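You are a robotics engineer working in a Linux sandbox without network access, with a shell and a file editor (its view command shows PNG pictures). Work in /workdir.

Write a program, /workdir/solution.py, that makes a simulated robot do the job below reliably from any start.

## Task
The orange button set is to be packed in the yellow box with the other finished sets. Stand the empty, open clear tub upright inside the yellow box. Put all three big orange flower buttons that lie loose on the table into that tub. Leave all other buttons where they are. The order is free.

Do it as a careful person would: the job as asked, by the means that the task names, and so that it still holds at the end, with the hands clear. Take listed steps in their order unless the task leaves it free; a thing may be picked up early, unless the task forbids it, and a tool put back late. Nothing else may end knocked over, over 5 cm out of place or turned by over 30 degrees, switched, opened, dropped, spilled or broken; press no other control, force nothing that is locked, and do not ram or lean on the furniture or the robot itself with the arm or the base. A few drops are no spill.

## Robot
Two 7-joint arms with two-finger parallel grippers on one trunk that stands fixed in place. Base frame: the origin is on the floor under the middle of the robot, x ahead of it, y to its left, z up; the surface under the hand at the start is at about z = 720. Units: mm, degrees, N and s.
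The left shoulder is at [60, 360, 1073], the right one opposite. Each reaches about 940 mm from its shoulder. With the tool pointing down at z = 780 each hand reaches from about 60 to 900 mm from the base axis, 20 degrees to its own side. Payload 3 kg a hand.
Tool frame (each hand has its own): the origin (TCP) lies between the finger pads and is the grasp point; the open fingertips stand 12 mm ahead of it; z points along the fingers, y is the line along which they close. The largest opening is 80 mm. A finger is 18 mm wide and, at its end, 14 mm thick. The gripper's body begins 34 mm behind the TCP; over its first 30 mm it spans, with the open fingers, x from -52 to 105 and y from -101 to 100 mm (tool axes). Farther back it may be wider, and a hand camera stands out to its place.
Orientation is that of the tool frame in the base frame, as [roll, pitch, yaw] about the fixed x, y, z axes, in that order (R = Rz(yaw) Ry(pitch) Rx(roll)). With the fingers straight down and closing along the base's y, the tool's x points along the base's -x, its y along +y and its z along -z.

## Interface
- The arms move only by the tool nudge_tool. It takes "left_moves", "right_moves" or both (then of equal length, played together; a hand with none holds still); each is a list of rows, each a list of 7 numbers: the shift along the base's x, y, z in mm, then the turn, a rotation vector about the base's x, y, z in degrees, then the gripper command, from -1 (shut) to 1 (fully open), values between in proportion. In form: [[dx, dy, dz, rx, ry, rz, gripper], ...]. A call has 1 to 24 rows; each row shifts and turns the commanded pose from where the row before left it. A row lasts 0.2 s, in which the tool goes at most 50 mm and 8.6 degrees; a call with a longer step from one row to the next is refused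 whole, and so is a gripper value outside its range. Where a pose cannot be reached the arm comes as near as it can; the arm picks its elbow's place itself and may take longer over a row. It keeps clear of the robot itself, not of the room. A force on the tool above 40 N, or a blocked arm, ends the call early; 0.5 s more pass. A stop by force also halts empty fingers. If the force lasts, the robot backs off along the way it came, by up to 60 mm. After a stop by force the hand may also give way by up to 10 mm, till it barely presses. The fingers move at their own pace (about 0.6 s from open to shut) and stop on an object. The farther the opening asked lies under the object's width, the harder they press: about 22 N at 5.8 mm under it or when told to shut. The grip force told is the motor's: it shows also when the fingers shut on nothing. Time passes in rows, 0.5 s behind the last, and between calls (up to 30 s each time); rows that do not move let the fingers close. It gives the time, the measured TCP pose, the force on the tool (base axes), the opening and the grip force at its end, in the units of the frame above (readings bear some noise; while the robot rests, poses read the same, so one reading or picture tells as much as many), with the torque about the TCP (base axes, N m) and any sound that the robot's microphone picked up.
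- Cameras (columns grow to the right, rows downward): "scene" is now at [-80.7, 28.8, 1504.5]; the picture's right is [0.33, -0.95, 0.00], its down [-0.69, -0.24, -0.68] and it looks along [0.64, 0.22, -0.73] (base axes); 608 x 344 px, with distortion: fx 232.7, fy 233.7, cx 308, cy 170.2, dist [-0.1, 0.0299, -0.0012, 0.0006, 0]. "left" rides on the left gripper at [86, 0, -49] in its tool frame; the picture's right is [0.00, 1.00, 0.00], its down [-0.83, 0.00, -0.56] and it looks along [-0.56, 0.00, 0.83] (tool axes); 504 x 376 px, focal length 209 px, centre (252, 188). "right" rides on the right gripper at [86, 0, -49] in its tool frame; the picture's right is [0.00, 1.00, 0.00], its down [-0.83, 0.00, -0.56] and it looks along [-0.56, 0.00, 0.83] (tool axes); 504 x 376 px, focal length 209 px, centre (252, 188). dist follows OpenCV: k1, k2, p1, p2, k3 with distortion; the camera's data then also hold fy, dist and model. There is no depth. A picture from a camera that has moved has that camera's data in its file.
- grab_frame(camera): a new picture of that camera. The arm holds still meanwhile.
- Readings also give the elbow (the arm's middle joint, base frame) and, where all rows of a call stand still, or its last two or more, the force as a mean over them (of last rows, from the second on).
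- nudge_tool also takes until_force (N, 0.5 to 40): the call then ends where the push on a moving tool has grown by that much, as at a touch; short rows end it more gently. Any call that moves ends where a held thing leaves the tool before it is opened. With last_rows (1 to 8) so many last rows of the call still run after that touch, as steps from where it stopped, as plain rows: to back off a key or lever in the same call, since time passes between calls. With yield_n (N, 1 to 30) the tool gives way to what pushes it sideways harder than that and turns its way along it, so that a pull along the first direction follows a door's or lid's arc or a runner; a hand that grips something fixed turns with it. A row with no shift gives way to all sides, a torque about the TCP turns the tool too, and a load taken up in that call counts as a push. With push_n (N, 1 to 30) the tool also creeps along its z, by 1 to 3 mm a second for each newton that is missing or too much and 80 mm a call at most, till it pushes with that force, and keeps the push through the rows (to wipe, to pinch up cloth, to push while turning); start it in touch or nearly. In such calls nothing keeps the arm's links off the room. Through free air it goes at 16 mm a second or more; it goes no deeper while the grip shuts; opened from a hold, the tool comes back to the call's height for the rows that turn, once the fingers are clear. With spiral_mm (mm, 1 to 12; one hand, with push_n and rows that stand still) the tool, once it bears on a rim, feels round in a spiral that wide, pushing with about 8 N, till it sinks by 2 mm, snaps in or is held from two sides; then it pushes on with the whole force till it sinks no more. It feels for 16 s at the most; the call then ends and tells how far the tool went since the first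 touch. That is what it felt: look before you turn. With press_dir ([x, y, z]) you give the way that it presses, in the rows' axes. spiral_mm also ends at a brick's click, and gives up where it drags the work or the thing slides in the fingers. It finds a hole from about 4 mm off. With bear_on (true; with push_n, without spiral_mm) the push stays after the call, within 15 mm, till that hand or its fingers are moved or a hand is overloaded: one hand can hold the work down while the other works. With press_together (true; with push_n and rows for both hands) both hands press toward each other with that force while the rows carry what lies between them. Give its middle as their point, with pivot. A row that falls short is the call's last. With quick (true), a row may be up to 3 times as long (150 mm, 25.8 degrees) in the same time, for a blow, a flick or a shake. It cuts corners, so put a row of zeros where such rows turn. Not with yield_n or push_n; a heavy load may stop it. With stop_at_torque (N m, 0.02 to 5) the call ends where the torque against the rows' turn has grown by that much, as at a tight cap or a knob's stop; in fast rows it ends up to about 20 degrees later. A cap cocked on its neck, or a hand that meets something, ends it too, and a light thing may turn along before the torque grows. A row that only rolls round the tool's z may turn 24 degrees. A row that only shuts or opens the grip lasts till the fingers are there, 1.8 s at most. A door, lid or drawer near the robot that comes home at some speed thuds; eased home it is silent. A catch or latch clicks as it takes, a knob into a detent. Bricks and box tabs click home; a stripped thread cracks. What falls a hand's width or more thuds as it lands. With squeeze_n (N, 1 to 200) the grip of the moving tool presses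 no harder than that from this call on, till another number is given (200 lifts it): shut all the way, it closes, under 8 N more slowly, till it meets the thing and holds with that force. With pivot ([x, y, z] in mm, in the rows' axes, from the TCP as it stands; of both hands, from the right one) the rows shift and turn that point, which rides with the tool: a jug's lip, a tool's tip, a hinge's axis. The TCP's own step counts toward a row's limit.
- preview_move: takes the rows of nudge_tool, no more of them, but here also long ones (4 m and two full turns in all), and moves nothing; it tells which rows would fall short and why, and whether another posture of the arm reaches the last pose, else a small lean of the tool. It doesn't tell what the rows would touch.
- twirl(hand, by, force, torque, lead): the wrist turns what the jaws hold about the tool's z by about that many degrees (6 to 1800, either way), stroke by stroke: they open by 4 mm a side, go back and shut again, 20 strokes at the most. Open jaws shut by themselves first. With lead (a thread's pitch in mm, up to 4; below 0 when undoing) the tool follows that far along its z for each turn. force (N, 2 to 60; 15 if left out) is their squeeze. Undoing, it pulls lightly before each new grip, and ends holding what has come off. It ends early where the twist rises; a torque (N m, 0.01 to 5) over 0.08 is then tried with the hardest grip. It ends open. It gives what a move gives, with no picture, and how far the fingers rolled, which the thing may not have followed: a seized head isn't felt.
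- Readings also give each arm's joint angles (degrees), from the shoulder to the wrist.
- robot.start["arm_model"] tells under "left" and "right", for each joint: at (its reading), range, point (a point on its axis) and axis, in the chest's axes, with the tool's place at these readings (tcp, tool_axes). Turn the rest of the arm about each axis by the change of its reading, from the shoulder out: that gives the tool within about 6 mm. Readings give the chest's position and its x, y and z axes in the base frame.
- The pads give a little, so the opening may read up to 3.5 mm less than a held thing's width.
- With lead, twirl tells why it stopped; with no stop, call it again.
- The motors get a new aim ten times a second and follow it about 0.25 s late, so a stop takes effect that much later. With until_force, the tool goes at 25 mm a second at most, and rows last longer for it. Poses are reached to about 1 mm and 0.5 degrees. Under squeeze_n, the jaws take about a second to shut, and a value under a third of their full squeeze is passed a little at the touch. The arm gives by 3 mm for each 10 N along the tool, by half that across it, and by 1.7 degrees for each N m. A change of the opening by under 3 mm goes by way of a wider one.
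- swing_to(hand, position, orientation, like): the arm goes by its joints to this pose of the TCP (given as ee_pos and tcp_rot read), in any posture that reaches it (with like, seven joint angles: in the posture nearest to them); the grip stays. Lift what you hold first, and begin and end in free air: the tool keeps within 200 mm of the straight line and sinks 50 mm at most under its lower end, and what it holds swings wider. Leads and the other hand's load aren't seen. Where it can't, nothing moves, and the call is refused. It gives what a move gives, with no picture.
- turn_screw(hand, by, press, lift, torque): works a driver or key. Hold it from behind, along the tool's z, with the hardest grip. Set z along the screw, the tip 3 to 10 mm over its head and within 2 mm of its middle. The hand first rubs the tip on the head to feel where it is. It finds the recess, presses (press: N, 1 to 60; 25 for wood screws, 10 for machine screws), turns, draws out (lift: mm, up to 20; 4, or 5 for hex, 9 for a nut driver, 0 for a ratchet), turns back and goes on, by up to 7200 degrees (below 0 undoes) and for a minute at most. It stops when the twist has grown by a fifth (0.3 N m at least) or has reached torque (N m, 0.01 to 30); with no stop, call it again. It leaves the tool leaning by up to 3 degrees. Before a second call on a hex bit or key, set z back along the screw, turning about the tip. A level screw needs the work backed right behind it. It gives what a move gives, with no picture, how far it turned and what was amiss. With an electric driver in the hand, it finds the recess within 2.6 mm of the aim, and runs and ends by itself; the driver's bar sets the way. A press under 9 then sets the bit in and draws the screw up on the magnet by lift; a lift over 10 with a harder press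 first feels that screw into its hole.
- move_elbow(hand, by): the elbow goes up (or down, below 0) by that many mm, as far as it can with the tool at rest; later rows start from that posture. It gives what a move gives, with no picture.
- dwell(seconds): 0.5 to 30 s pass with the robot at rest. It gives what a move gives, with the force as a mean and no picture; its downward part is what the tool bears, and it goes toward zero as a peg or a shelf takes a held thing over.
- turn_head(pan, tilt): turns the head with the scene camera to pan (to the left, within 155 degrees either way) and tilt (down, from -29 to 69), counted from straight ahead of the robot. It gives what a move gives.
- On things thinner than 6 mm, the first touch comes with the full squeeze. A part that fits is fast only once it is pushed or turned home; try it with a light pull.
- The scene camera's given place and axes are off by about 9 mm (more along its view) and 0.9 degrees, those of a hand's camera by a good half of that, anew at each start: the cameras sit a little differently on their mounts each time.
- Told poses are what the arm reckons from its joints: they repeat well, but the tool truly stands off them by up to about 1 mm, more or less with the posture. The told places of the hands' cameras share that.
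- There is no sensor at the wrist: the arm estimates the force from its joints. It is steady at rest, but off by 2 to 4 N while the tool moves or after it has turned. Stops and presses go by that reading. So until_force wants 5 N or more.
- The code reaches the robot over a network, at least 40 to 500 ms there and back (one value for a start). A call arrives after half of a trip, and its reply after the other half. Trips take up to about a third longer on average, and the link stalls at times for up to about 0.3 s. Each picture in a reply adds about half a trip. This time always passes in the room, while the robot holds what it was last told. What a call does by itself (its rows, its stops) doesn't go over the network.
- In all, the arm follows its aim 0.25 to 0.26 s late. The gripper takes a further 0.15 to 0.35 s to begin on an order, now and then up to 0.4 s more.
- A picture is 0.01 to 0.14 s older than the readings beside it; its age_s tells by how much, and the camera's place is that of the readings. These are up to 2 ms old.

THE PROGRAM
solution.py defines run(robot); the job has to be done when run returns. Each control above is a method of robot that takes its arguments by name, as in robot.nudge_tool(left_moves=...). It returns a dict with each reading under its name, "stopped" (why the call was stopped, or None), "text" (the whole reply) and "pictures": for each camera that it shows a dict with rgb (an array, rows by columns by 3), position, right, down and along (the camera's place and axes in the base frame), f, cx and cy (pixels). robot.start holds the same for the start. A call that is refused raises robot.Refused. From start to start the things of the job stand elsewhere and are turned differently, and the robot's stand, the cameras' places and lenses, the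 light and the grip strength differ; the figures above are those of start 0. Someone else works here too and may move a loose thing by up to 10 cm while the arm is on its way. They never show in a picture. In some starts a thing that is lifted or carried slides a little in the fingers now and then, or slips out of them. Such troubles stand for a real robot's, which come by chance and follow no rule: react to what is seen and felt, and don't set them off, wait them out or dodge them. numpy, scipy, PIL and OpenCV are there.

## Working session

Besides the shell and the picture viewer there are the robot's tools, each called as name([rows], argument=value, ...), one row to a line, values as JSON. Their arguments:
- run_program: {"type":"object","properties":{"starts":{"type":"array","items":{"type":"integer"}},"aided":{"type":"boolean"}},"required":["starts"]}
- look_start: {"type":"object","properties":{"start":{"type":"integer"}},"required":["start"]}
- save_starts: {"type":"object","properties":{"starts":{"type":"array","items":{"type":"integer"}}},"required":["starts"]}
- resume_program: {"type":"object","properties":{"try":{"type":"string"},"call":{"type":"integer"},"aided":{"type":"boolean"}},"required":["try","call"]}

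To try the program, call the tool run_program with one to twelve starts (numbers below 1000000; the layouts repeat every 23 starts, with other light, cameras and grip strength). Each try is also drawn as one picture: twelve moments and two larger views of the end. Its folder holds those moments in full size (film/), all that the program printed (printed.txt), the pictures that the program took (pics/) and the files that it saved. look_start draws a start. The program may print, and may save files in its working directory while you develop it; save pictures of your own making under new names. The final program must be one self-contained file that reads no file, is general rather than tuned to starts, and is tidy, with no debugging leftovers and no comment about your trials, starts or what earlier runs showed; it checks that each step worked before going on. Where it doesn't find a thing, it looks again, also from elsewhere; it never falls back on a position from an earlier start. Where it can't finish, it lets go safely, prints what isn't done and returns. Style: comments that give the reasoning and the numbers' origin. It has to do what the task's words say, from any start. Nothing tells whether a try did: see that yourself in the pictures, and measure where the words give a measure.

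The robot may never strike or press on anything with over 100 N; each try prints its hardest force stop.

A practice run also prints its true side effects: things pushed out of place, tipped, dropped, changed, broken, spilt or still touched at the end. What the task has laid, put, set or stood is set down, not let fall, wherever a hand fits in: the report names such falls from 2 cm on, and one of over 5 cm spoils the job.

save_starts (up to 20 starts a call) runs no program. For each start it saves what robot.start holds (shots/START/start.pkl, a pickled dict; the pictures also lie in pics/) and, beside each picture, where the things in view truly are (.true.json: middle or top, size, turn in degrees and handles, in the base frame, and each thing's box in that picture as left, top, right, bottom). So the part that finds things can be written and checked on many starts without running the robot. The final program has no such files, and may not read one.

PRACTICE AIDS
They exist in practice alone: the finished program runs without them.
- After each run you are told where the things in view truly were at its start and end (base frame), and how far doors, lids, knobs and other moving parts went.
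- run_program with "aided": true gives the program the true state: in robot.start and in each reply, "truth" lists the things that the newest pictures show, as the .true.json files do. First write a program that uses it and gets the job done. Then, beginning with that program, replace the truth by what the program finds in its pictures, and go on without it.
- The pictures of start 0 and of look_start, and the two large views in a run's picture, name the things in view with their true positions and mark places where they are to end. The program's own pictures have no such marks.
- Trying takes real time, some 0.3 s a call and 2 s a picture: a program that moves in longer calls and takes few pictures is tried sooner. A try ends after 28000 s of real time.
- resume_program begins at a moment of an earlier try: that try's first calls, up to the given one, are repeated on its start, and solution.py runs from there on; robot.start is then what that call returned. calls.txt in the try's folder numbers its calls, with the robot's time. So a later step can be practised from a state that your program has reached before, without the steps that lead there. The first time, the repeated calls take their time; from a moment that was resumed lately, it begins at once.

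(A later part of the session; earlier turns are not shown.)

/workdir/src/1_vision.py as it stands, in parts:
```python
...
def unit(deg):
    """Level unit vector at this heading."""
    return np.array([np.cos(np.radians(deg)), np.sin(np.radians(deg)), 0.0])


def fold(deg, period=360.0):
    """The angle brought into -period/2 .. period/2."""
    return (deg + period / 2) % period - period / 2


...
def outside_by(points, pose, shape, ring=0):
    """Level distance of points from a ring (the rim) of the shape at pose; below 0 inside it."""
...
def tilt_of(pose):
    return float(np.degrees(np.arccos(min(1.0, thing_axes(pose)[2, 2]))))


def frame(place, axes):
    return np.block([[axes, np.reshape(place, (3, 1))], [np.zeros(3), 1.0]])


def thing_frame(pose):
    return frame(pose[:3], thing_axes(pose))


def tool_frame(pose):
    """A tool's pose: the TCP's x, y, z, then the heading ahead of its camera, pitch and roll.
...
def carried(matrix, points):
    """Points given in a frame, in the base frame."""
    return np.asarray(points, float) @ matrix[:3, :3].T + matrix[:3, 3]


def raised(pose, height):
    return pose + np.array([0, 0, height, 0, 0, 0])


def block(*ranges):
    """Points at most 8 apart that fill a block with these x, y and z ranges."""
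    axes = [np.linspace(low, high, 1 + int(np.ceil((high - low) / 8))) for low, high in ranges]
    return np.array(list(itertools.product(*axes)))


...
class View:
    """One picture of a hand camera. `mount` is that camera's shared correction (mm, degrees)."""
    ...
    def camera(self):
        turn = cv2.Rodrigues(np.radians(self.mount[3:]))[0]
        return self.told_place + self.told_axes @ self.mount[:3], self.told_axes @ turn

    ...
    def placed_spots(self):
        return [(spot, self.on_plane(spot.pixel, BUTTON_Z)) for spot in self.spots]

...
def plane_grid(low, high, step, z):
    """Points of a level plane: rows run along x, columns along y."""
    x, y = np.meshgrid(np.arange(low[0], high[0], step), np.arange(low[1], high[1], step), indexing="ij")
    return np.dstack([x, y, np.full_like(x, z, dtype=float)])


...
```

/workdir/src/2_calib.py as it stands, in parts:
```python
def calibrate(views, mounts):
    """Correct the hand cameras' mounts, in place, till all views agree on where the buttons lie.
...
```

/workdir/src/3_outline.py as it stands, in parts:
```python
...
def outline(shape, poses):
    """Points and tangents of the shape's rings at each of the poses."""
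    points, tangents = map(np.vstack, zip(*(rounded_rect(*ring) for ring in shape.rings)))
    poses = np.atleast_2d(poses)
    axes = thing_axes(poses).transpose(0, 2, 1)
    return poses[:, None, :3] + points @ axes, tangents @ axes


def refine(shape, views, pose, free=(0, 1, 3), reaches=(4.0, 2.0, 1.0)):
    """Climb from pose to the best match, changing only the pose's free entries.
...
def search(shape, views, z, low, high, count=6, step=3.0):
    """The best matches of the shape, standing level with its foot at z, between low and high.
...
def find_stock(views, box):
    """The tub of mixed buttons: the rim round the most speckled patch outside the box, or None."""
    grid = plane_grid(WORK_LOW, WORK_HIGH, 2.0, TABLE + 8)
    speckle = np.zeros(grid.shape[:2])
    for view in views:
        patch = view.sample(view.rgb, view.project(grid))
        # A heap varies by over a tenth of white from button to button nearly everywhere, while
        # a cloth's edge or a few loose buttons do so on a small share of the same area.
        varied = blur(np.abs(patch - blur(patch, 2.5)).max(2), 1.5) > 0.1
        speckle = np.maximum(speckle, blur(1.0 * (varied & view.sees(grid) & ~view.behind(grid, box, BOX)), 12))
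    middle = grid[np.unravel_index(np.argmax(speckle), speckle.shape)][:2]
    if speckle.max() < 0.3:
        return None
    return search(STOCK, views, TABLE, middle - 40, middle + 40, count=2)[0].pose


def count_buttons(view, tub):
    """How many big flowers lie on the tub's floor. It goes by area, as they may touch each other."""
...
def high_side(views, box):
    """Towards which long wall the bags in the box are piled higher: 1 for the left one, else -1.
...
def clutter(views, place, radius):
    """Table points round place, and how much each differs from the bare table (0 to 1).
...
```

```bash
cd /workdir; sed -i 's/if speckle.max() < 0.3:/if speckle.max() < 0.55:/' src/3_outline.py
cat > src/4_hand.py <<'E'


# ---------------------------------------------------------------- arms

class Trouble(Exception):
    """A step did not work out."""


# The gripper's body in the tool frame: its face and sides over the 30 mm that the data sheet
# gives, and a ring 8 mm wider for what lies behind, up to the height of the box's rim.
BODY = np.vstack([block((-52, 105), (-101, 101), (-34, -34))]
                 + [block((x, x), (-101 - w, 101 + w), (z, z)) for z, w in ((-50, 0), (-64, 0), (-85, 8))
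                    for x in (-52 - w, 105 + w)]
                 + [block((-52 - w, 105 + w), (y, y), (z, z)) for z, w in ((-50, 0), (-64, 0), (-85, 8))
                    for y in (-101 - w, 101 + w)])


def fingers(opening):
    """The fingers in the tool frame: 18 wide, 14 thick at their ends and spreading behind them."""
    half = opening / 2 + 14
    return np.vstack([block((-9, 9), (-half, half), (FINGERTIP, FINGERTIP)),
                      block((-9, 9), (-half - 12, half + 12), (-20, -20))])


def rim_height(pose, shape):
    return outline(shape, pose)[0][0, :, 2].max()


def clearance(points, solids):
    """The least room between points and the table or the solids, given as (pose, shape)."""
    return min([points[:, 2].min() - TABLE]
               + [np.maximum(outside_by(points, *solid), points[:, 2] - rim_height(*solid)).min()
                  for solid in solids])


class Hand:
    """One arm with its gripper and camera. Poses are those of tool_frame."""

    def __init__(self, robot, side):
        self.robot, self.side = robot, side
        self.sign = 1 if side == "left" else -1
        self.shoulder = SHOULDER * [1, self.sign, 1]
        # High and far to its own side, a resting hand leaves the whole table to the other.
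        self.rest = np.array([380.0, 410.0 * self.sign, 1000.0, 0.0, 0.0, 0.0])
        self.mount = np.zeros(6)
        self.opening = FULLY_OPEN
        self.load = None    # points of the held thing, in the tool frame
        self._read(robot.start)

    def _read(self, reply):
        axes = Rotation.from_euler("xyz", reply[self.side + "_tcp_rot"], degrees=True).as_matrix()
        self.pose = self.pose_of(frame(reply[self.side + "_ee_pos"], axes))
        self.width = reply[self.side + "_gripper_width"]

    def bearing(self, place):
        return np.degrees(np.arctan2(place[1] - self.shoulder[1], place[0] - self.shoulder[0]))

    def twist(self, pose):
        """The last joint's angle from the middle of its range, which lies 45 inward of the bearing."""
        return pose[3] - self.bearing(pose) + 45 * self.sign

    def stretch(self, pose):
        return np.linalg.norm(carried(tool_frame(pose), [0, 0, -WRIST_BEHIND]) - self.shoulder)

    def suits(self, pose):
        return abs(self.twist(pose)) < MOST_TWIST and self.stretch(pose) < MOST_STRETCH

    def pose_of(self, matrix):
        """The pose of a tool frame, with its heading wound so that the last joint can follow."""
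        yaw, pitch, roll = Rotation.from_matrix(STRAIGHT_DOWN @ matrix[:3, :3]).as_euler("ZYX", degrees=True)
        pose = np.array([*matrix[:3, 3], -yaw, pitch, roll])
        pose[3] += fold(self.twist(pose)) - self.twist(pose)
        return pose

    def camera_pose(self, place, yaw, pitch):
        matrix = tool_frame([0, 0, 0, yaw, pitch, 0])
        matrix[:3, 3] = place - carried(matrix, CAMERA_PLACE)
        return self.pose_of(matrix)

    def view_pose(self, target, height, yaw, pitch):
        """A pose that has target in the picture's upper middle, clear of the fingers.

        Less pitch draws the arm in, so it is given up where the arm would not reach.
        """
        for pitch in np.arange(pitch, -21, -5.0):
            behind = height * np.tan(np.radians(CAMERA_SLANT - pitch - 8))
            pose = self.camera_pose([*target[:2], TABLE + height] - behind * unit(yaw), yaw, pitch)
            if self.stretch(pose) < MOST_STRETCH - 15:
                break
        return pose

    def _rows(self, path, stride, turn):
        """Rows from the measured pose through the path, with the pose that each should end at."""
        poses = [self.pose]
        for goal in path:
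            change = goal - poses[-1]
            count = max(1, np.linalg.norm(change[:3]) / stride, np.abs(change[3:]).sum() / turn)
            poses.extend(np.linspace(poses[-1], goal, int(np.ceil(count)) + 1)[1:])
        rows = []
        for a, b in zip(poses, poses[1:]):
            rotation = Rotation.from_matrix(tool_frame(b)[:3, :3] @ tool_frame(a)[:3, :3].T)
            row = [*(b - a)[:3], *rotation.as_rotvec(degrees=True), 2 * self.opening / FULLY_OPEN - 1]
            rows.append([float(value) for value in row])
        return rows, poses[1:]

    def reaches(self, *path):
        rows, _ = self._rows(path, 250.0, 60.0)
        return "fall short" not in self.robot.preview_move(**{self.side + "_moves": rows[:24]})["text"]

    def move(self, *path, stride=48.0, **options):
        """Go through the poses in straight lines. Returns whether a touch (until_force) ended it."""
        rows, poses = self._rows(path, stride, 8.4)
        for first in range(0, len(rows), 24):
            reply = self.robot.nudge_tool(**{self.side + "_moves": rows[first:first + 24]}, **options)
            self._read(reply)
            stopped = reply["stopped"] or ""
            # The thinnest load, the tub's wall, holds the fingers 2 apart.
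            if self.load is not None and (self.width < 1.0 or "left the tool" in stopped):
                self.load = None
                raise Trouble(f"the {self.side} hand lost what it held")
            if stopped and "until_force" in options:
                return True
            if stopped or np.linalg.norm(self.pose[:3] - poses[first:first + 24][-1][:3]) > 6:
                raise Trouble(f"the {self.side} hand did not get there: {stopped or 'out of reach'}")
        return False

    def travel(self, goal, solids):
        """Go to goal, or to above it: the way is lifted where the hand or its load nears a solid."""
        stride = 48.0 if self.load is None else 32.0
        own = np.vstack([BODY, fingers(self.opening)] + ([] if self.load is None else [self.load]))
        way = np.array([self.pose, *self._rows([goal], stride, 8.4)[1]])
        least = way[:, 2].copy()
        for k, pose in enumerate(way):
            points = carried(tool_frame(pose), own)
            for solid in solids:
                # 35 covers what the hand sweeps between two rows.
                near = outside_by(points, *solid) < 35
                if near.any():
                    least[k] = max(least[k], pose[2] + rim_height(*solid) + 7 - points[near, 2].min())
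        # Rise a row early and sink a row late, and don't dip between two solids.
        lifted = np.where(least > way[:, 2], least, 0.0)
        least = np.max([least, np.r_[lifted[1:], 0], np.r_[0, lifted[:-1]]], axis=0)
        way[:, 2] = np.minimum(np.maximum.accumulate(least), np.maximum.accumulate(least[::-1])[::-1])
        way = [*way[int(way[0, 2] < self.pose[2] + 1):], raised(way[-1], max(goal[2], lifted[-1]) - way[-1, 2])]
        self.move(*way)

    def feel_to(self, goal, slow):
        """Go straight to goal or to a touch, the last `slow` mm at 5 mm/s so that a touch is gentle.

        The force reading is off by up to 4 N in motion, hence 7 N. Returns how far short it ended.
        """
        length = np.linalg.norm(goal[:3] - self.pose[:3])
        near = goal + (self.pose - goal) * min(1.0, slow / max(length, 1e-6))
        self.move(*np.linspace(near, goal, int(slow) + 1), stride=5.0, until_force=7.0)
        return np.linalg.norm(goal[:3] - self.pose[:3])

    def grip(self, opening, **options):
        """Set the fingers with the arm at rest; the second row lets them settle."""
        self.opening, self.load = opening, None
        row = [0.0] * 6 + [2 * opening / FULLY_OPEN - 1]
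        self._read(self.robot.nudge_tool(**{self.side + "_moves": [row, row]}, **options))

    def look(self):
        picture = self.robot.grab_frame(camera=self.side)["pictures"][self.side]
        return View(picture, self.mount, self.width)
E
cat > src/5_job.py <<'E'


# ---------------------------------------------------------------- the job

# Survey poses: hand, camera's place, heading, pitch. The first set covers the work area from above
# with overlap; the second is for what the first has missed, and looks from other sides.
SURVEY = [("left", (370, 130, 1120), 0, 24), ("left", (570, 140, 1060), 0, 15),
          ("right", (370, -240, 1120), 0, 24), ("right", (570, -270, 1060), 0, 15)]
SECOND_SURVEY = [("right", (330, -400, 1020), 60, 20), ("right", (520, -130, 1020), 50, 15),
                 ("right", (640, -400, 1040), -20, 10), ("left", (330, 200, 1020), -70, 20),
                 ("left", (470, 0, 1020), -10, 10), ("left", (640, 280, 1040), -70, 10)]

BUTTON_OPENING = 36.0     # 9 to spare on either side, yet narrow enough to pass between neighbours
# Places on the tub's floor (along, across): a button's width apart, with room for the open fingers.
SLOTS = np.array([[-6.0, -15.0, 0.0], [-6.0, 15.0, 0.0], [6.0, 0.0, 0.0]])
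WALL_PLACE, WALL_SLANT = 52.0, 9.0    # the tub's short wall just under its rim, and its lean outward
# Centred, the tub would rock on the pile's ridge; 13 towards the high side it straddles the ridge
# and still keeps 7 from the box's wall.
PILE_SHIFT = 13.0
UPRIGHT = 8.0             # as level as a tub can be relied on to stand on bags of buttons


def tub_grip(end, flip, shallow):
    """The tool's frame in the tub's, pinching the middle of a short wall in line with its slant.

    Held so, the tub hangs level. `shallow` takes the wall higher up, to keep the body off the box.
    """
    sin, cos = np.sin(np.radians(WALL_SLANT)), np.cos(np.radians(WALL_SLANT))
    y, z = flip * np.array([cos, 0, -end * sin]), np.array([-end * sin, 0, -cos])
    return frame([end * WALL_PLACE, 0, TUB.rings[0][3]] - shallow * z, np.array([np.cross(y, z), y, z]).T)


def backed_off(pose, distance):
    return np.r_[carried(tool_frame(pose), [0, 0, -distance]), pose[3:]]


def has_moved(before, after, by):
    return np.linalg.norm(after[:2] - before[:2]) > by or abs(fold(after[3] - before[3], 180)) > by


class Job:
    def __init__(self, robot):
        self.hands = {side: Hand(robot, side) for side in ("left", "right")}
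        self.box = self.stock = self.tub = None
        self.views = []         # the latest survey
        self.loose = []         # places of the big orange buttons on the table
        self.packed = 0         # buttons last counted in the tub
        self.misses = []        # poses at which the fingers shut on no button
        self.grip = None        # the tool's frame in the tub's, while a hand holds the tub
        self.uphill = None      # level direction to the high side of the pile in the box
        self.set_down = False   # whether the tub was last set down in the box, rather than dropped
        self.placings = 0

    # ------------------------------------------------------------ moving about

    def solids(self, tub=True):
        things = [(self.box, BOX), (self.stock, STOCK), (self.tub if tub and self.grip is None else None, TUB)]
        return [thing for thing in things if thing[0] is not None]

    def in_box(self, pose):
        return outside_by(pose, self.box, BOX) < -25

    def go(self, hand, goal):
        """Travel with one hand, after sending the other to its rest."""
        for other in self.hands.values():
            if other is not hand and np.linalg.norm(other.pose[:3] - other.rest[:3]) > 20:
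                other.travel(other.rest, self.solids())
        hand.travel(goal, self.solids())

    def look_from(self, hand, pose):
        """A picture from there. Wide open, empty fingers hide least."""
        if hand.load is None:
            hand.opening = FULLY_OPEN
        self.go(hand, pose)
        return hand.look()

    def nearest_hand(self, place):
        """The hand that reaches the place best; the one at work gets a start of 150 on the other."""
        return min(self.hands.values(), key=lambda hand: np.linalg.norm(place[:2] - hand.shoulder[:2])
                   + 150 * (np.linalg.norm(hand.pose[:3] - hand.rest[:3]) < 20))

    # ------------------------------------------------------------ finding things

    def take_views(self, poses):
        return [self.look_from(self.hands[side], self.hands[side].camera_pose(np.array(place, float), yaw, pitch))
                for side, place, yaw, pitch in poses]

    def calibrate_cameras(self):
        """Add two close views per hand of one loose button, 80 degrees apart, and fit the mounts.

        The close views tell a camera's shift from its turn, which the survey alone cannot.
        """
        marks = [place for view in self.views for spot, place in view.placed_spots()
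                 if spot.crowd < LOOSE_CROWD / 2 and 10 < spot.size < 20 and np.linalg.norm(place - view.told_place) < 520]
        views = list(self.views)
        for hand in (self.hands["left"], self.hands["right"])[::-1]:
            tried = []
            for mark in sorted(marks, key=lambda place: abs(np.linalg.norm((place - hand.shoulder)[:2]) - 500)):
                if len(tried) == 3 or any(np.linalg.norm(mark - other) < 25 for other in tried):
                    continue
                tried.append(mark)
                pair = [self.look_from(hand, hand.view_pose(mark, 210, hand.bearing(mark) + turn, pitch))
                        for turn, pitch in ((-40, 0), (40, 30))]
                views += pair
                if all(any(np.linalg.norm(place - mark) < 30 for _, place in view.placed_spots()) for view in pair):
                    break
        mismatch = calibrate(views, {side: hand.mount for side, hand in self.hands.items()})
        if mismatch > 2.0:
            raise Trouble("the cameras could not be brought to agree")

    def loose_in(self, view):
        """Big orange buttons in the view that lie on the table, not in a tub or the box."""
        return [place for spot, place in view.placed_spots()
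                if spot.orange and 12 < spot.size < 21 and spot.crowd < 0.7
                and not any(view.behind(place, *solid) for solid in self.solids(tub=False))
                and (self.tub is None or outside_by(place, self.tub, TUB, ring=1) > 0)]

    def tub_fits(self, views, low, high):
        """Matches of the tub between low and high, best first: on the table, or on the box's pile."""
        fits = [fit for fit in search(TUB, views, TABLE, low, high)
                if all(outside_by(fit.pose, *solid) > 20 for solid in self.solids(tub=False))]
        if (low < self.box[:2]).all() and (self.box[:2] < high).all():
            piled = search(TUB, views, PILE, self.box[:2] - 70, self.box[:2] + 70, count=3)
            fits += [refine(TUB, views, fit.pose, range(6), (3.0, 1.5, 1.0)) for fit in piled]
        return sorted(fits, key=lambda fit: -fit.score)

    def see_tub(self, views, place):
        """Take the tub's pose from close views, if they show it within 130 of place."""
        fits = self.tub_fits(views, place[:2] - 130, place[:2] + 130)
        if fits and fits[0].score > CLEAR_MATCH:
            self.tub = fits[0].pose
            return True
        return False

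    def see_box(self, views):
        fit = search(BOX, views, TABLE, self.box[:2] - 130, self.box[:2] + 130, count=2)[0]
        if fit.score > CLEAR_MATCH:
            self.box = fit.pose
        return fit.score > CLEAR_MATCH

    def inspect_tub(self, place):
        """Look into the tub from above, for its pose and its buttons. Returns whether it is there."""
        if self.in_box(place):
            # On the pile the tub may lean; two views 90 apart along the box measure that.
            hand = self.hands["left"]
            yaw = fold(self.box[3], 180) - 90
            views = [self.look_from(hand, hand.view_pose(self.box[:3] + shift * unit(yaw + 90), 230, yaw, 25))
                     for shift in (-45, 45)]
            self.see_box(views)
        else:
            hand = self.nearest_hand(place)
            views = [self.look_from(hand, hand.view_pose(place, 210, hand.bearing(place), 20))]
        if not self.see_tub(views, place):
            return False
        if np.linalg.norm(self.tub[:2] - place[:2]) > 40 and not self.in_box(place):
            return self.inspect_tub(self.tub)
        self.packed = min(count_buttons(view, self.tub) for view in views)
        return True

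    def survey(self, thorough):
        """Find the box, the two tubs and the loose buttons anew."""
        self.views = self.take_views(SURVEY + SECOND_SURVEY * thorough)
        if not any(hand.mount.any() for hand in self.hands.values()):
            self.calibrate_cameras()
        box = search(BOX, self.views, TABLE, WORK_LOW, WORK_HIGH, count=3)[0]
        if box.score < CLEAR_MATCH:
            raise Trouble("the yellow box was not found")
        self.box, self.tub = box.pose, None
        self.stock = find_stock(self.views, self.box)
        if self.uphill is None:
            self.uphill = high_side(self.views, self.box) * unit(self.box[3] + 90)
        # From afar a table's corner can pass for the tub, so each match has to hold from close by.
        checked = []
        for fit in self.tub_fits(self.views, WORK_LOW, WORK_HIGH):
            if len(checked) < 3 and all(np.linalg.norm(fit.pose[:2] - other[:2]) > 50 for other in checked):
                checked.append(fit.pose)
                if self.inspect_tub(fit.pose):
                    break
        else:
            raise Trouble("the clear tub was not found standing")
        self.loose = []
        sightings = [(np.linalg.norm(place - view.told_place), place) for view in self.views for place in self.loose_in(view)]
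        for _, place in sorted(sightings, key=lambda sighting: sighting[0]):
            if all(np.linalg.norm(place - other) > 12 for other in self.loose):
                self.loose.append(place)

    def bare_place(self):
        """The barest patch of the table that both hands reach, away from where the tub was."""
        def untidiness(place):
            grid, odd = clutter(self.views, place, 75)
            crowded = any(outside_by(place, *solid) < 170 for solid in self.solids(tub=False))
            return odd.mean() + crowded + (self.tub is not None and outside_by(place, self.tub, TUB) < 30)
        return min(plane_grid((340, -180), (520, 80), 40.0, TABLE).reshape(-1, 3), key=untidiness)

    # ------------------------------------------------------------ buttons

    def release_pose(self, hand, slot):
        """Where the hand lets go of a button in the tub, and how far that is above the floor.

        The fingers part along the tub's length, and their tips stay a button's thickness above the
        floor (2 thick) so as not to press on those already there. Only the box can keep them higher.
        """
        place = carried(thing_frame(self.tub), slot + [0, 0, 2 + 3.5 + FINGERTIP])
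        options = []
        for turn in (-90, 90):
            pose = hand.pose_of(tool_frame([*place, self.tub[3] + turn, 0, 0]))
            for extra in range(0, 45, 2):
                if clearance(carried(tool_frame(raised(pose, extra)), BODY), self.solids()) > 2:
                    if hand.suits(raised(pose, extra)):
                        options.append((raised(pose, extra), extra))
                    break
        return min(options, key=lambda o: 20 * o[1] + abs(hand.twist(o[0])), default=(None, None))

    def plan_pick(self, button, views, hands):
        """The hand and pose to pick the button with, or None.

        Of the poses that keep the hand off the tubs and the box, the best has the barest table under
        its fingers, leans least and leaves the least turning on the way to the tub.
        """
        grid, odd = clutter(views, button, 45)
        odd[np.linalg.norm(grid - button, axis=2) < 13] = 0
        options = []
        for hand in hands:
            release, extra = self.release_pose(hand, SLOTS[2])
            if release is None or (extra > 10 and not self.in_box(self.tub)):
                continue
            for lean, yaw in itertools.product((0, -7, -14, -20), range(0, 360, 10)):
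                # Leaning back to clear a wall ahead, the fingertips' rear edge is lowest and has to
                # meet the button.
                matrix = tool_frame([0, 0, 0, yaw, lean, 0])
                low = carried(matrix, [9.0, 0, FINGERTIP])[2]
                matrix[:3, 3] = [*(button - carried(matrix, [min(6.0, -0.6 * lean), 0, FINGERTIP]))[:2], TABLE - low]
                pose = hand.pose_of(matrix)
                if not hand.suits(pose) or clearance(carried(matrix, BODY), self.solids()) < 4:
                    continue
                tips = carried(matrix, fingers(BUTTON_OPENING))
                if any(outside_by(tips, *solid).min() < 3 for solid in self.solids()):
                    continue
                under = (np.abs((grid - button) @ unit(yaw)) < 12) & (np.abs((grid - button) @ unit(yaw + 90)) < 36)
                missed = sum(np.linalg.norm(miss[:2] - pose[:2]) < 15 and abs(fold(miss[3] - yaw, 180)) < 30
                             for miss in self.misses)
                cost = (2000 * odd[under].mean() - 10 * lean + 200 * missed + 0.3 * abs(pose[3] - release[3])
                        + 0.3 * abs(hand.twist(pose)) + 0.2 * (hand.stretch(pose) + hand.stretch(release))
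                        + 40 * (np.linalg.norm(hand.pose[:3] - hand.rest[:3]) < 20))
                options.append((cost, hand, pose, release))
        for _, hand, pose, release in sorted(options, key=lambda option: option[0])[:20]:
            if hand.reaches(raised(pose, 60), pose, raised(pose, 47), raised(release, 40), release):
                return hand, pose
        return None

    def pick_button(self, button, hand, pose):
        """Aim anew from right above the button, feel for the table, and grip it."""
        for _ in range(4):
            hand.opening = BUTTON_OPENING
            self.go(hand, raised(pose, 60))
            view = hand.look()
            seen = min(self.loose_in(view), key=lambda place: np.linalg.norm(place - button), default=None)
            if seen is None or np.linalg.norm(seen - button) > 130:
                raise Trouble("a button is no longer where it was seen")
            shift, button = seen - button, seen
            if np.linalg.norm(shift) < 6:
                break
            plan = self.plan_pick(button, [view], [hand])
            if plan is None:
                raise Trouble("a button was moved out of this hand's way")
            pose = plan[1]
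        else:
            raise Trouble("a button could not be aimed at")
        pose[:2] += shift[:2]
        self.loose = [place for place in self.loose if np.linalg.norm(place - button) > 12]
        self.misses.append(pose)
        hand.move(raised(pose, 40))
        # The button is 3 thick, so the tips have to be at the table itself, yet free to slide on it.
        if hand.feel_to(raised(pose, -3), 8) > 8:
            raise Trouble("the fingers met something above the table")
        hand.move(raised(hand.pose, 0.7))
        hand.grip(0.0, squeeze_n=15.0)
        # A big flower is 18 to 19 across, and the pads give by up to 3.5.
        if not 14.5 < hand.width < 22:
            hand.grip(BUTTON_OPENING)
            raise Trouble("the fingers did not get hold of a button")
        self.misses.pop()
        hand.load = block((-9, 9), (-9, 9), (FINGERTIP, FINGERTIP))

    def put_button(self, hand):
        """Carry the button low to the tub, aim anew from above its rim, and set it on the floor."""
        slot = SLOTS[min(self.packed, 2)]
        for _ in range(4):
            pose, before = self.release_pose(hand, slot)[0], self.tub
            if pose is None:
                raise Trouble("the tub is out of this hand's reach")
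            above = raised(pose, max(0.0, rim_height(self.tub, TUB) + 7 + FINGERTIP - pose[2]))
            hand.move(raised(hand.pose, max(0.0, TABLE + 47 + FINGERTIP - hand.pose[2])))
            self.go(hand, above)
            view = hand.look()
            if not self.see_tub([view], before):
                view = self.look_from(hand, hand.view_pose(before, 240, hand.pose[3], 15))
                if not self.see_tub([view], before):
                    raise Trouble("the tub is no longer where it was seen")
            elif not has_moved(before, self.tub, 6):
                break
        else:
            raise Trouble("the tub could not be aimed at")
        # The tub looks the same both ways round, and its buttons may have slid.
        taken = [place for spot, place in view.placed_spots() if outside_by(place, self.tub, TUB) < 0]
        slot = max([*SLOTS, *-SLOTS], key=lambda s: min(
            [np.linalg.norm((carried(thing_frame(self.tub), s) - place)[:2]) for place in taken] + [19 + abs(s[1]) / 10]))
        pose = self.release_pose(hand, slot)[0]
        if pose is None:
            raise Trouble("the tub is out of this hand's reach")
        hand.move(raised(pose, hand.pose[2] - pose[2]))
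        if hand.feel_to(pose, 4) > 10:
            raise Trouble("the fingers met something above the tub's floor")
        hand.grip(26.0)
        hand.move(raised(hand.pose, 60), stride=20.0)

    def pack_button(self):
        for button in sorted(self.loose, key=lambda place: place[1]):
            plan = self.plan_pick(button, self.views, self.hands.values())
            if plan is not None:
                break
        else:
            # The tub may be what is in the way, or lie where the hand that gets the button can't go.
            return self.shift_tub()
        before = self.packed
        self.loose = [place for place in self.loose if place is not button]
        self.pick_button(button, *plan)
        self.put_button(plan[0])
        if not self.inspect_tub(self.tub) or self.packed <= before:
            raise Trouble("the button is not to be seen in the tub")

    # ------------------------------------------------------------ the tub

    def plan_carry(self, hand, goals):
        """The grip and the goal (of those given) for carrying the tub with this hand, or None."""
        options = []
        for end, flip, shallow, goal in itertools.product((1, -1), (1, -1), (0, 2, 4, 6), goals):
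            grip = tub_grip(end, flip, shallow)
            start, finish = (hand.pose_of(thing_frame(pose) @ grip) for pose in (self.tub, goal))
            if all(hand.suits(pose) and clearance(carried(tool_frame(pose), BODY), self.solids(tub=False)) > 1
                   for pose in (start, finish)):
                cost = (50 * shallow + 0.3 * abs(start[3] - finish[3]) + 0.3 * abs(hand.twist(start))
                        + 0.3 * abs(hand.twist(finish)) + 0.5 * max(hand.stretch(start), hand.stretch(finish)))
                options.append((cost, grip, goal, start, finish))
        for _, grip, goal, start, finish in sorted(options, key=lambda option: option[0]):
            if hand.reaches(raised(start, 60), start, raised(start, 60), raised(finish, 80), finish):
                return grip, goal
        return None

    def pick_tub(self, hand, grip):
        """Aim anew from just above the wall and pinch it. Returns False if the tub has been moved."""
        before = self.tub
        hand.opening = 26.0
        self.go(hand, backed_off(hand.pose_of(thing_frame(before) @ grip), 50))
        if not self.see_tub([hand.look()], before) or has_moved(before, self.tub, 6):
            return False
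        # Of the two ways round that the tub's pose can be told, keep the one that the grip is for.
        self.tub = np.r_[self.tub[:2], before[2], before[3] + fold(self.tub[3] - before[3], 180), before[4:]]
        pose = hand.pose_of(thing_frame(self.tub) @ grip)
        hand.move(backed_off(pose, 25))
        if hand.feel_to(pose, 3) > 4:
            raise Trouble("the fingers met something above the tub's wall")
        hand.grip(0.0, squeeze_n=200.0)
        if not 1.0 < hand.width < 8.0:
            hand.grip(26.0)
            raise Trouble("the fingers did not get hold of the tub's wall")
        self.grip, self.set_down = grip, False
        hand.load = carried(np.linalg.inv(grip), outline(TUB, np.zeros(6))[0][0])
        # 20 clears the bags and buttons on the table, and a slip from there does no harm.
        hand.move(raised(hand.pose, 20), stride=10.0)
        return True

    def held_tub(self, hand, view):
        """The tub's pose in the fingers as the view shows it, since it may have slid."""
        matrix = tool_frame(hand.pose) @ np.linalg.inv(self.grip)
        expected = np.r_[matrix[:3, 3], Rotation.from_matrix(matrix[:3, :3]).as_euler("ZYX", degrees=True)]
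        fit = refine(TUB, [view], expected, range(6), (3.0, 1.5, 1.0))
        return fit

    def let_go_of_tub(self, hand, goal):
        """Lower the tub to goal or to a touch, part the fingers a little and draw them off its wall."""
        pose = hand.pose_of(thing_frame(goal) @ self.grip)
        while clearance(carried(tool_frame(pose), BODY), self.solids(tub=False)) < 1:
            pose = raised(pose, 1)
        hand.move(raised(pose, hand.pose[2] - pose[2]), raised(pose, min(hand.pose[2] - pose[2], 15)), stride=15.0)
        if hand.feel_to(pose, 8) > 10:
            raise Trouble("the tub met something on its way down")
        hand.grip(14.0)
        self.grip, self.tub = None, goal
        hand.move(backed_off(hand.pose, 25), stride=5.0)
        hand.move(raised(hand.pose, 40))

    def stand_on_table(self, hand, goal):
        self.go(hand, raised(hand.pose_of(thing_frame(goal) @ self.grip), 20))
        self.let_go_of_tub(hand, goal)

    def shift_tub(self):
        """Move the tub to a bare patch that both hands reach."""
        place = self.bare_place()
        goals = [np.r_[place, heading, 0, 0] for heading in range(0, 360, 30)]
        for hand in sorted(self.hands.values(), key=lambda h: np.linalg.norm((self.tub[:3] - h.shoulder)[:2])):
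            plan = self.plan_carry(hand, goals)
            if plan is not None:
                if self.pick_tub(hand, plan[0]):
                    self.stand_on_table(hand, plan[1])
                raise Trouble("the tub had to be moved for the hands to get on")
        raise Trouble("no hand can take hold of the tub")

    def box_goal(self, heading):
        """The tub's pose on the pile, lengthwise in the box and the way round nearest to heading."""
        across = unit(self.box[3] + 90)
        place = self.box[:2] + PILE_SHIFT * np.sign(across @ self.uphill) * across[:2]
        return np.r_[place, PILE + 3, heading + fold(self.box[3] - heading, 180), 0, 0]

    def stand_tub_in_box(self):
        """Carry the tub over the box with the left hand, on whose side it is, aim anew and lower it."""
        hand = self.hands["left"]
        plan = self.plan_carry(hand, [self.box_goal(0), self.box_goal(180)])
        if plan is None:
            return self.shift_tub()
        if not self.pick_tub(hand, plan[0]):
            if not self.inspect_tub(self.tub):
                raise Trouble("the tub is no longer where it was seen")
            return None
        goal = plan[1]
        for _ in range(4):
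            # travel lifts the tub over the rim only once it comes near the box.
            pose = hand.pose_of(thing_frame(goal) @ self.grip)
            self.go(hand, raised(pose, 0))
            before, view = self.box, hand.look()
            if not self.see_box([view]):
                raise Trouble("the box is no longer where it was seen")
            goal = self.box_goal(goal[3])
            if not has_moved(before, self.box, 8):
                break
        else:
            raise Trouble("the box could not be aimed at")
        held = self.held_tub(hand, view)
        self.let_go_of_tub(hand, goal)
        self.set_down = True
        self.placings += 1
        packed = self.packed
        if not self.inspect_tub(goal):
            raise Trouble("the tub is not to be seen in the box")
        self.packed = packed
        return None

    # ------------------------------------------------------------ the whole

    def undone(self):
        """What is still to do, in words."""
        parts = []
        if self.packed < BUTTONS:
            parts.append(f"{BUTTONS - self.packed} of the {BUTTONS} orange buttons not seen in the tub")
        if self.tub is None or not self.in_box(self.tub):
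            parts.append("tub not in the box")
        elif tilt_of(self.tub) > UPRIGHT:
            parts.append(f"tub leans by {tilt_of(self.tub):.0f} degrees")
        elif not self.set_down:
            parts.append("tub fell into the box")
        return parts

    def free_hands(self):
        """Set whatever is held on a bare patch of the table, and lift the hands clear."""
        for hand in self.hands.values():
            if hand.load is not None and self.grip is not None:
                heading = hand.pose[3] + 90 * np.sign(self.grip[0, 1])
                self.stand_on_table(hand, np.r_[self.bare_place(), heading, 0, 0])
            elif hand.load is not None:
                pose = np.r_[self.bare_place()[:2], TABLE + FINGERTIP + 1, hand.pose[3], 0, 0]
                self.go(hand, raised(pose, 46))
                hand.feel_to(pose, 4)
                hand.grip(BUTTON_OPENING)
        self.grip = None
        for hand in self.hands.values():
            if hand.pose[2] < TABLE + 130:
                hand.move(raised(hand.pose, TABLE + 140 - hand.pose[2]), stride=25.0)

    def work(self):
        troubles, fresh, thorough = 0, False, False
        for _ in range(30):
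            try:
                if not fresh:
                    self.free_hands()
                    self.survey(thorough)
                    fresh = True
                elif not self.undone():
                    break
                elif self.packed < BUTTONS and self.loose:
                    self.pack_button()
                elif self.packed < BUTTONS and not thorough:
                    fresh, thorough = False, True
                elif self.placings < 3 and (not self.set_down or tilt_of(self.tub) > UPRIGHT):
                    self.stand_tub_in_box()
                else:
                    break
            except Trouble as trouble:
                print("Looking again, as", trouble)
                troubles, thorough, fresh = troubles + 1, not fresh, False
                if troubles == 8:
                    break
        self.free_hands()
        for hand in self.hands.values():
            hand.travel(hand.rest, self.solids())


def run(robot):
    job = Job(robot)
    job.work()
    print("Not done: " + "; ".join(job.undone()) if job.undone() else "Done.")
E
cat > src/9_dev.py <<'E'


# ---- development hooks
import pickle, traceback, sys
np.set_printoptions(suppress=True, precision=1, linewidth=200)
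LOG = []; NOTES = open("notes.txt", "w"); NOW = {"t": 0, "truth": []}
def note(*a): print(f"{NOW['t']:6.1f}", *a, file=NOTES, flush=True)
def _truth(name): return [(t["centre"], fold(t["yaw"] + 90, 180), t["tilt"], t["foot_top_z"]) for t in NOW["truth"] if t["name"].startswith(name) and "centre" in t]
def _look(self):
    r = self.robot.grab_frame(camera=self.side); p = r["pictures"][self.side]; NOW["truth"] = r.get("truth", [])
    f = sys._getframe(1); tag = f.f_code.co_name
    if tag == "look_from": tag = f.f_back.f_code.co_name if f.f_back.f_code.co_name != "<listcomp>" else f.f_back.f_back.f_code.co_name
    LOG.append(dict(tag=tag, side=self.side, pic=p, truth=r.get("truth"), mount=self.mount, width=self.width, pose=self.pose, t=NOW["t"]))
    note("  look", len(LOG) - 1, tag, self.side, *(("T tub", _truth("sorting tub"), "B", [t[0] for t in _truth("20 mm")]) if NOW["truth"] and tag not in ("take_views", "calibrate_cameras") else ()))
    return View(p, self.mount, self.width)
Hand.look = _look
_read0 = Hand._read
def _read(self, reply):
    _read0(self, reply); NOW["t"] = reply["t"]
    note("     ", self.side, self.pose, "w", self.width, "F", reply[self.side + "_wrist_force"], reply["stopped"] or "", [k + ":" + str(v) for k, v in reply.items() if "sound" in k or "heard" in k] or "")
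Hand._read = _read
def _wrap(cls, name, show):
    f = getattr(cls, name)
    def g(self, *a, **k):
        if not name.startswith(("see", "held", "plan")): note(">", name)
        try: r = f(self, *a, **k)
        except Trouble as e: note("!", name, e); raise
        if show: note("<", name, *show(self, r))
        return r
    setattr(cls, name, g)
_wrap(Job, "survey", lambda s, r: ("box", s.box, "stock", s.stock, "loose", np.array(s.loose)[..., :2].tolist() and np.array(s.loose)[:, :2].ravel(), "up", s.uphill))
_wrap(Job, "calibrate_cameras", lambda s, r: [h.mount for h in s.hands.values()])
_wrap(Job, "see_tub", lambda s, r: (r, s.tub, "tilt", s.tub is not None and round(tilt_of(s.tub), 1), NOW.get("fits")))
_wrap(Job, "see_box", lambda s, r: (r, s.box, _truth("yellow box")[:1]))
_wrap(Job, "inspect_tub", lambda s, r: (r, "packed", s.packed))
_wrap(Job, "held_tub", lambda s, r: (r,))
_wrap(Job, "plan_pick", lambda s, r: (r and (r[0].side, r[1]),))
_wrap(Job, "plan_carry", lambda s, r: (r and (r[0][:3, 3], r[0][0, 1], r[1]),))
for n in ("pick_button", "put_button", "pick_tub", "let_go_of_tub", "shift_tub", "stand_tub_in_box", "free_hands"): _wrap(Job, n, None)
_fits0 = Job.tub_fits
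def _fits(self, *a):
    r = _fits0(self, *a); NOW["fits"] = [round(f.score, 2) for f in r[:3]]; return r
Job.tub_fits = _fits
_run0 = run
def run(robot):
    try: _run0(robot)
    except Exception: print(traceback.format_exc()[-1500:])
    print("t", NOW["t"], "pics", len(LOG))
    pickle.dump(LOG, open("log.pkl", "wb"))
E
cat > dev/build.sh <<'E'
#!/bin/sh
cd /workdir; cat src/[0-5]_*.py "$@" > solution.py; python3 -m py_compile solution.py && wc -l solution.py
E
chmod +x dev/build.sh; dev/build.sh src/9_dev.py
```

```text
1174 solution.py
```

run_program(starts=[0,14], aided=true)

```text
start 0: the program ran to its end; ended at 564 s after 515 calls; force stops 0; side effects: none; picture: runs/012_start0/film.png
truly, at the start (base frame, mm): sorting tub middle [369.0, -98.0, 740.0], turned -171.0 degrees; yellow box top [642.0, 171.0, 722.0], turned -86.0 degrees; 20 mm spare flower button middle [481.0, -192.0, 722.0], turned -166.0 degrees; 20 mm spare flower button middle [486.0, -126.0, 722.0], turned -66.0 degrees; yellow box middle [642.0, 171.0, 761.0], turned -86.0 degrees; silver button bag middle [636.0, 159.0, 732.0], its own corners [[684.0, 151.0, 730.0], [665.0, 197.0, 743.0], [593.0, 169.0, 736.0], [612.0, 123.0, 724.0]], 100% lying open; 12 mm domed button middle [633.0, 164.0, 732.0], turned -77.0 degrees; 12 mm button middle [596.0, 185.0, 729.0], turned -59.0 degrees; 12 mm button middle [607.0, 182.0, 729.0], turned -59.0 degrees; 12 mm button middle [600.0, 172.0, 729.0], turned -75.0 degrees; 18 mm spare button middle [530.0, -240.0, 722.0], turned -90.0 degrees; 12 mm button middle [603.0, 195.0, 727.0], turned -52.0 degrees; grey button bag middle [612.0, 168.0, 727.0], its own corners [[622.0, 216.0, 724.0], [574.0, 199.0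, 732.0], [600.0, 126.0, 727.0], [648.0, 143.0, 722.0]], 100% lying open; orange button bag middle [632.0, 183.0, 728.0], its own corners [[680.0, 177.0, 722.0], [658.0, 224.0, 726.0], [589.0, 191.0, 734.0], [610.0, 144.0, 729.0]], 100% lying open; 12 mm domed button middle [642.0, 156.0, 729.0], turned -77.0 degrees; 12 mm button middle [614.0, 198.0, 725.0], turned -74.0 degrees
truly, at the end (base frame, mm): sorting tub middle [500.0, -100.0, 740.0], turned -90.0 degrees; yellow box top [642.0, 171.0, 722.0], turned -86.0 degrees; 20 mm spare flower button middle [487.0, -91.0, 725.0], turned 144.0 degrees; 20 mm spare flower button middle [501.0, -115.0, 724.0], turned 142.0 degrees; 20 mm spare flower button middle [504.0, -86.0, 724.0], turned 13.0 degrees; 18 mm spare button middle [530.0, -240.0, 722.0], turned -90.0 degrees; unzipped bag middle [699.0, -227.0, 721.0], its own corners [[719.0, -182.0, 721.0], [667.0, -189.0, 720.0], [678.0, -266.0, 721.0], [729.0, -259.0, 721.0]], 100% lying open; empty zip bag middle [696.0, -42.0, 721.0], its own corners [[651.0, -61.0, 721.0], [694.0, -91.0, 721.0], [738.0, -27.0, 721.0], [696.0, 3.0, 724.0]], 100% lying open; empty zip bag middle [662.0, 24.0, 722.0], its own corners [[616.0, 40.0, 720.0], [627.0, -11.0, 721.0], [703.0, 6.0, 723.0], [692.0, 57.0, 723.0]], 100% lying open; empty zip bag middle [668.0, 31.0, 723.0], its own corners [[645.0, 75.0, 720.0], [619.0, 30.0, 721.0], [686.0, -9.0, 723.0], [713.0, 36.0, 723.0]], 100% lying open; empty zip bag middle [688.0, 32.0, 721.0], its own corners [[691.0, 81.0, 721.0], [646.0, 56.0, 720.0], [682.0, -12.0, 721.0], [728.0, 12.0, 721.0]], 100% lying open; empty zip bag middle [705.0, 35.0, 721.0], its own corners [[659.0, 18.0, 720.0], [700.0, -14.0, 720.0], [747.0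, 48.0, 720.0], [706.0, 80.0, 721.0]], 100% lying open; empty zip bag middle [732.0, 1.0, 725.0], its own corners [[735.0, -48.0, 721.0], [777.0, -18.0, 722.0], [732.0, 45.0, 727.0], [690.0, 15.0, 726.0]], 100% lying open; empty zip bag middle [719.0, 34.0, 723.0], its own corners [[705.0, 81.0, 722.0], [671.0, 42.0, 725.0], [730.0, -9.0, 722.0], [764.0, 30.0, 721.0]], 100% lying open; 12 mm button middle [587.0, 161.0, 724.0], turned -64.0 degrees; 12 mm button middle [577.0, 169.0, 724.0], turned -68.0 degrees
Looking again, as the tub had to be moved for the hands to get on
Looking again, as the tub had to be moved for the hands to get on
Looking again, as the tub had to be moved for the hands to get on
Looking again, as the tub had to be moved for the hands to get on
Looking again, as the tub had to be moved for the hands to get on
Looking again, as the tub had to be moved for the hands to get on
Looking again, as the tub had to be moved for the hands to get on
Looking again, as the right hand did not get there: out of reach
Traceback (most recent call last):
  File "solution.py", line 1171, in run
    try: _run0(robot)
         ~~~~~^^^^^^^
  File "solution.py", line 1124, in run
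    job.work()
    ~~~~~~~~^^
  File "solution.py", line 1119, in work
    hand.travel(hand.rest, self.solids())
    ~~~~~~~~~~~^^^^^^^^^^^^^^^^^^^^^^^^^^
  File "solution.py", line 595, in travel
    self.move(*way)
    ~~~~~~~~~^^^^^^
  File "solution.py", line 574, in move
    raise Trouble(f"the {self.side} hand did not get there: {stopped or 'out of reach'}")
<run_path>.Trouble: the right hand did not get there: out of reach

t 563.4 pics 55

start 14: the program ran to its end; ended at 193 s after 103 calls; force stops 0; side effects: none; picture: runs/012_start14/film.png
truly, at the start (base frame, mm): sorting tub middle [282.0, -161.0, 740.0], turned 159.0 degrees; yellow box top [645.0, 124.0, 722.0], turned 93.0 degrees; 20 mm spare flower button middle [596.0, -388.0, 722.0], turned 62.0 degrees; 20 mm spare flower button middle [497.0, 38.0, 722.0], turned 133.0 degrees; 20 mm spare flower button middle [574.0, -240.0, 722.0], turned 11.0 degrees; 12 mm button middle [595.0, 123.0, 733.0], turned 104.0 degrees; yellow box middle [645.0, 124.0, 761.0], turned 93.0 degrees; green button bag middle [598.0, 124.0, 732.0], its own corners [[623.0, 82.0, 738.0], [647.0, 127.0, 729.0], [578.0, 163.0, 726.0], [554.0, 118.0, 736.0]], 100% lying open; black button bag middle [601.0, 103.0, 726.0], its own corners [[565.0, 136.0, 724.0], [556.0, 85.0, 726.0], [632.0, 71.0, 729.0], [641.0, 122.0, 727.0]], 100% lying open; mint button bag middle [603.0, 119.0, 729.0], its own corners [[580.0, 162.0, 723.0], [554.0, 118.0, 732.0], [621.0, 79.0, 734.0], [647.0, 124.0, 729.0]], 100% lying open; empty zip bag middle [618.0, -19.0, 723.0], its own corners [[595.0, 25.0, 720.0], [569.0, -20.0, 721.0], [636.0, -59.0, 723.0], [663.0, -14.0, 723.0]], 100% lying open;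 empty zip bag middle [612.0, -26.0, 722.0], its own corners [[566.0, -10.0, 720.0], [577.0, -61.0, 721.0], [653.0, -43.0, 723.0], [642.0, 7.0, 723.0]], 100% lying open; silver button bag middle [652.0, 136.0, 732.0], its own corners [[603.0, 145.0, 730.0], [622.0, 98.0, 743.0], [694.0, 125.0, 736.0], [676.0, 172.0, 724.0]], 100% lying open; orange button bag middle [655.0, 112.0, 728.0], its own corners [[607.0, 118.0, 722.0], [628.0, 71.0, 726.0], [698.0, 103.0, 734.0], [677.0, 150.0, 729.0]], 100% lying open; empty zip bag middle [638.0, -18.0, 721.0], its own corners [[641.0, 31.0, 721.0], [596.0, 7.0, 720.0], [632.0, -62.0, 721.0], [678.0, -38.0, 721.0]], 100% lying open; 18 mm spare button middle [480.0, -290.0, 722.0], turned -90.0 degrees
truly, at the end (base frame, mm): sorting tub middle [282.0, -161.0, 740.0], turned 159.0 degrees; yellow box top [645.0, 124.0, 722.0], turned 93.0 degrees; 20 mm spare flower button middle [299.0, -174.0, 724.0], turned -113.0 degrees; 20 mm spare flower button middle [497.0, 38.0, 722.0], turned 133.0 degrees; 20 mm spare flower button middle [267.0, -161.0, 724.0], turned 10.0 degrees; 18 mm spare button middle [480.0, -290.0, 722.0], turned -90.0 degrees; empty zip bag middle [612.0, -26.0, 722.0], its own corners [[566.0, -10.0, 720.0], [577.0, -61.0, 721.0], [653.0, -43.0, 723.0], [642.0, 7.0, 723.0]], 100% lying open; empty zip bag middle [618.0, -19.0, 723.0], its own corners [[595.0, 25.0, 720.0], [569.0, -20.0, 721.0], [636.0, -59.0, 723.0], [663.0, -14.0, 723.0]], 100% lying open; empty zip bag middle [646.0, -92.0, 721.0], its own corners [[601.0, -111.0, 721.0], [644.0, -141.0, 721.0], [688.0, -77.0, 721.0], [646.0, -47.0, 724.0]], 100% lying open; unzipped bag middle [649.0, -277.0, 721.0], its own corners [[669.0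, -232.0, 721.0], [617.0, -239.0, 720.0], [628.0, -316.0, 721.0], [679.0, -309.0, 721.0]], 100% lying open; empty zip bag middle [638.0, -18.0, 721.0], its own corners [[641.0, 31.0, 721.0], [596.0, 7.0, 720.0], [632.0, -62.0, 721.0], [678.0, -38.0, 721.0]], 100% lying open; 12 mm button middle [579.0, 95.0, 724.0], turned 106.0 degrees; empty zip bag middle [655.0, -14.0, 721.0], its own corners [[609.0, -32.0, 720.0], [650.0, -64.0, 720.0], [697.0, -1.0, 720.0], [656.0, 30.0, 721.0]], 100% lying open; 12 mm button middle [574.0, 107.0, 724.0], turned 99.0 degrees; 12 mm button middle [592.0, 93.0, 724.0], turned 96.0 degrees; 12 mm button middle [587.0, 104.0, 724.0], turned 111.0 degrees
Looking again, as the fingers did not get hold of a button
Looking again, as the fingers did not get hold of a button
Looking again, as the right hand did not get there: out of reach
Looking again, as the right hand did not get there: out of reach
Looking again, as the right hand did not get there: out of reach
Looking again, as the right hand did not get there: out of reach
Looking again, as the right hand did not get there: out of reach
Looking again, as the right hand did not get there: out of reach
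Traceback (most recent call last):
  File "solution.py", line 1171, in run
    try: _run0(robot)
         ~~~~~^^^^^^^
  File "solution.py", line 1124, in run
    job.work()
    ~~~~~~~~^^
  File "solution.py", line 1119, in work
    hand.travel(hand.rest, self.solids())
    ~~~~~~~~~~~^^^^^^^^^^^^^^^^^^^^^^^^^^
  File "solution.py", line 595, in travel
    self.move(*way)
    ~~~~~~~~~^^^^^^
  File "solution.py", line 574, in move
    raise Trouble(f"the {self.side} hand did not get there: {stopped or 'out of reach'}")
<run_path>.Trouble: the right hand did not get there: out of reach

t 193.1 pics 26
```

```bash
cd /workdir; wc -l src/*; cut -c1-230 runs/012_start0/notes.txt | sed -n '1,60p' | grep -v '^ *[0-9.]* \{7\}'; echo ...; grep -n "plan_carry" runs/012_start0/notes.txt | head -4; tail -8 runs/012_start0/notes.txt | cut -c1-200
```

```text
   47 src/0_head.py
  233 src/1_vision.py
   37 src/2_calib.py
  133 src/3_outline.py
  165 src/4_hand.py
  510 src/5_job.py
   49 src/9_dev.py
 1174 total
   0.0 > free_hands
   0.0 > survey
   3.5   look 0 take_views left
   6.1   look 1 take_views left
  11.2   look 2 take_views right
  13.8   look 3 take_views right
  13.8 > calibrate_cameras
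  16.6   look 4 calibrate_cameras right
  21.0   look 5 calibrate_cameras right
  27.7   look 6 calibrate_cameras left
  32.1   look 7 calibrate_cameras left
  32.1 < calibrate_cameras [ 1.  -4.1 -4.5 -0.5 -0.2 -0.3] [ 2.5  3.2 11.4 -0.4 -0.2  0.4]
  32.1 > inspect_tub
  40.4   look 8 inspect_tub left T tub [([369.0, -98.0, 740.0], -81.0, 0, [720.0, 760.0])] B [[481.0, -192.0, 722.0], [486.0, -126.0, 722.0]]
  40.4 < see_tub True [369.9 -97.7 720.   98.6   0.    0. ] tilt 0.0 [0.91, 0.91, 0.91]
  40.4 < inspect_tub True packed 0
  40.4 < survey box [641.3 172.  720.    3.2   0.    0. ] stock [ 690.4 -468.8  720.    -3.4    0.     0. ] loose [ 480.6 -191.3  485.8 -125.5  396.8  145.1] up [-0.1  1.   0. ]
  40.4 < plan_pick None
  40.4 < plan_pick ('left', array([ 485.8, -125.5,  732. , -170. ,    0. ,    0. ]))
  40.4 > pick_button
  61.1   look 9 pick_button left T tub [([369.0, -98.0, 740.0], -81.0, 0, [720.0, 760.0])] B [[481.0, -192.0, 722.0], [486.0, -126.0, 722.0]]
  70.5 > put_button
  73.4   look 10 put_button left T tub [([369.0, -98.0, 740.0], -81.0, 0, [720.0, 760.0])] B [[481.0, -192.0, 722.0], [387.0, -102.0, 769.0]]
  73.4 < see_tub True [368.3 -98.5 720.   99.4   0.    0. ] tilt 0.0 [0.79, 0.3, 0.28]
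  82.1 > inspect_tub
  86.7   look 11 inspect_tub left T tub [([369.0, -98.0, 740.0], -81.0, 0, [720.0, 760.0])] B [[481.0, -192.0, 722.0], [386.0, -101.0, 724.0]]
  86.7 < see_tub True [369.3 -97.8 720.   99.3   0.    0. ] tilt 0.0 [0.91, 0.91, 0.91]
  86.7 < inspect_tub True packed 1
  86.7 < plan_pick None
  86.7 < plan_pick ('left', array([396.8, 145.1, 732. , -80. ,   0. ,   0. ]))
  86.7 > pick_button
 100.4   look 12 pick_button left T tub [([369.0, -98.0, 740.0], -81.0, 0, [720.0, 760.0])] B [[481.0, -192.0, 722.0], [397.0, 144.0, 722.0], [386.0, -101.0, 724.0]]
...
80: 126.6 < plan_carry None
81: 126.6 < plan_carry (array([52.,  0., 40.]), np.float64(-0.9876883405951378), array([ 500., -100.,  720.,  150.,    0.,    0.]))
139: 265.5 < plan_carry None
141: 265.5 < plan_carry (array([52.,  0., 40.]), np.float64(0.9876883405951378), array([ 380., -180.,  720.,  150.,    0.,    0.]))
 558.5 > free_hands
 559.9       right [444.  -99.9 859.8  89.9  -0.1   9.3] w 14.2 F [0.6, -2.1, -0.9]  
 559.9 > survey
 561.0       right [ 439.6 -117.6  866.1   85.3   -0.5    9.1] w 14.2 F [0.7, -0.4, -1.2]  
 561.0 ! survey the right hand did not get there: out of reach
 561.0 > free_hands
 562.2       left [ 380.   409.5 1000.1    0.1    0.2    0.1] w 79.9 F [1.0, 2.4, -2.1]  
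 563.4       right [ 434.9 -143.5  876.3   78.1   -1.     8.9] w 14.2 F [0.1, -0.8, -1.9]  
```

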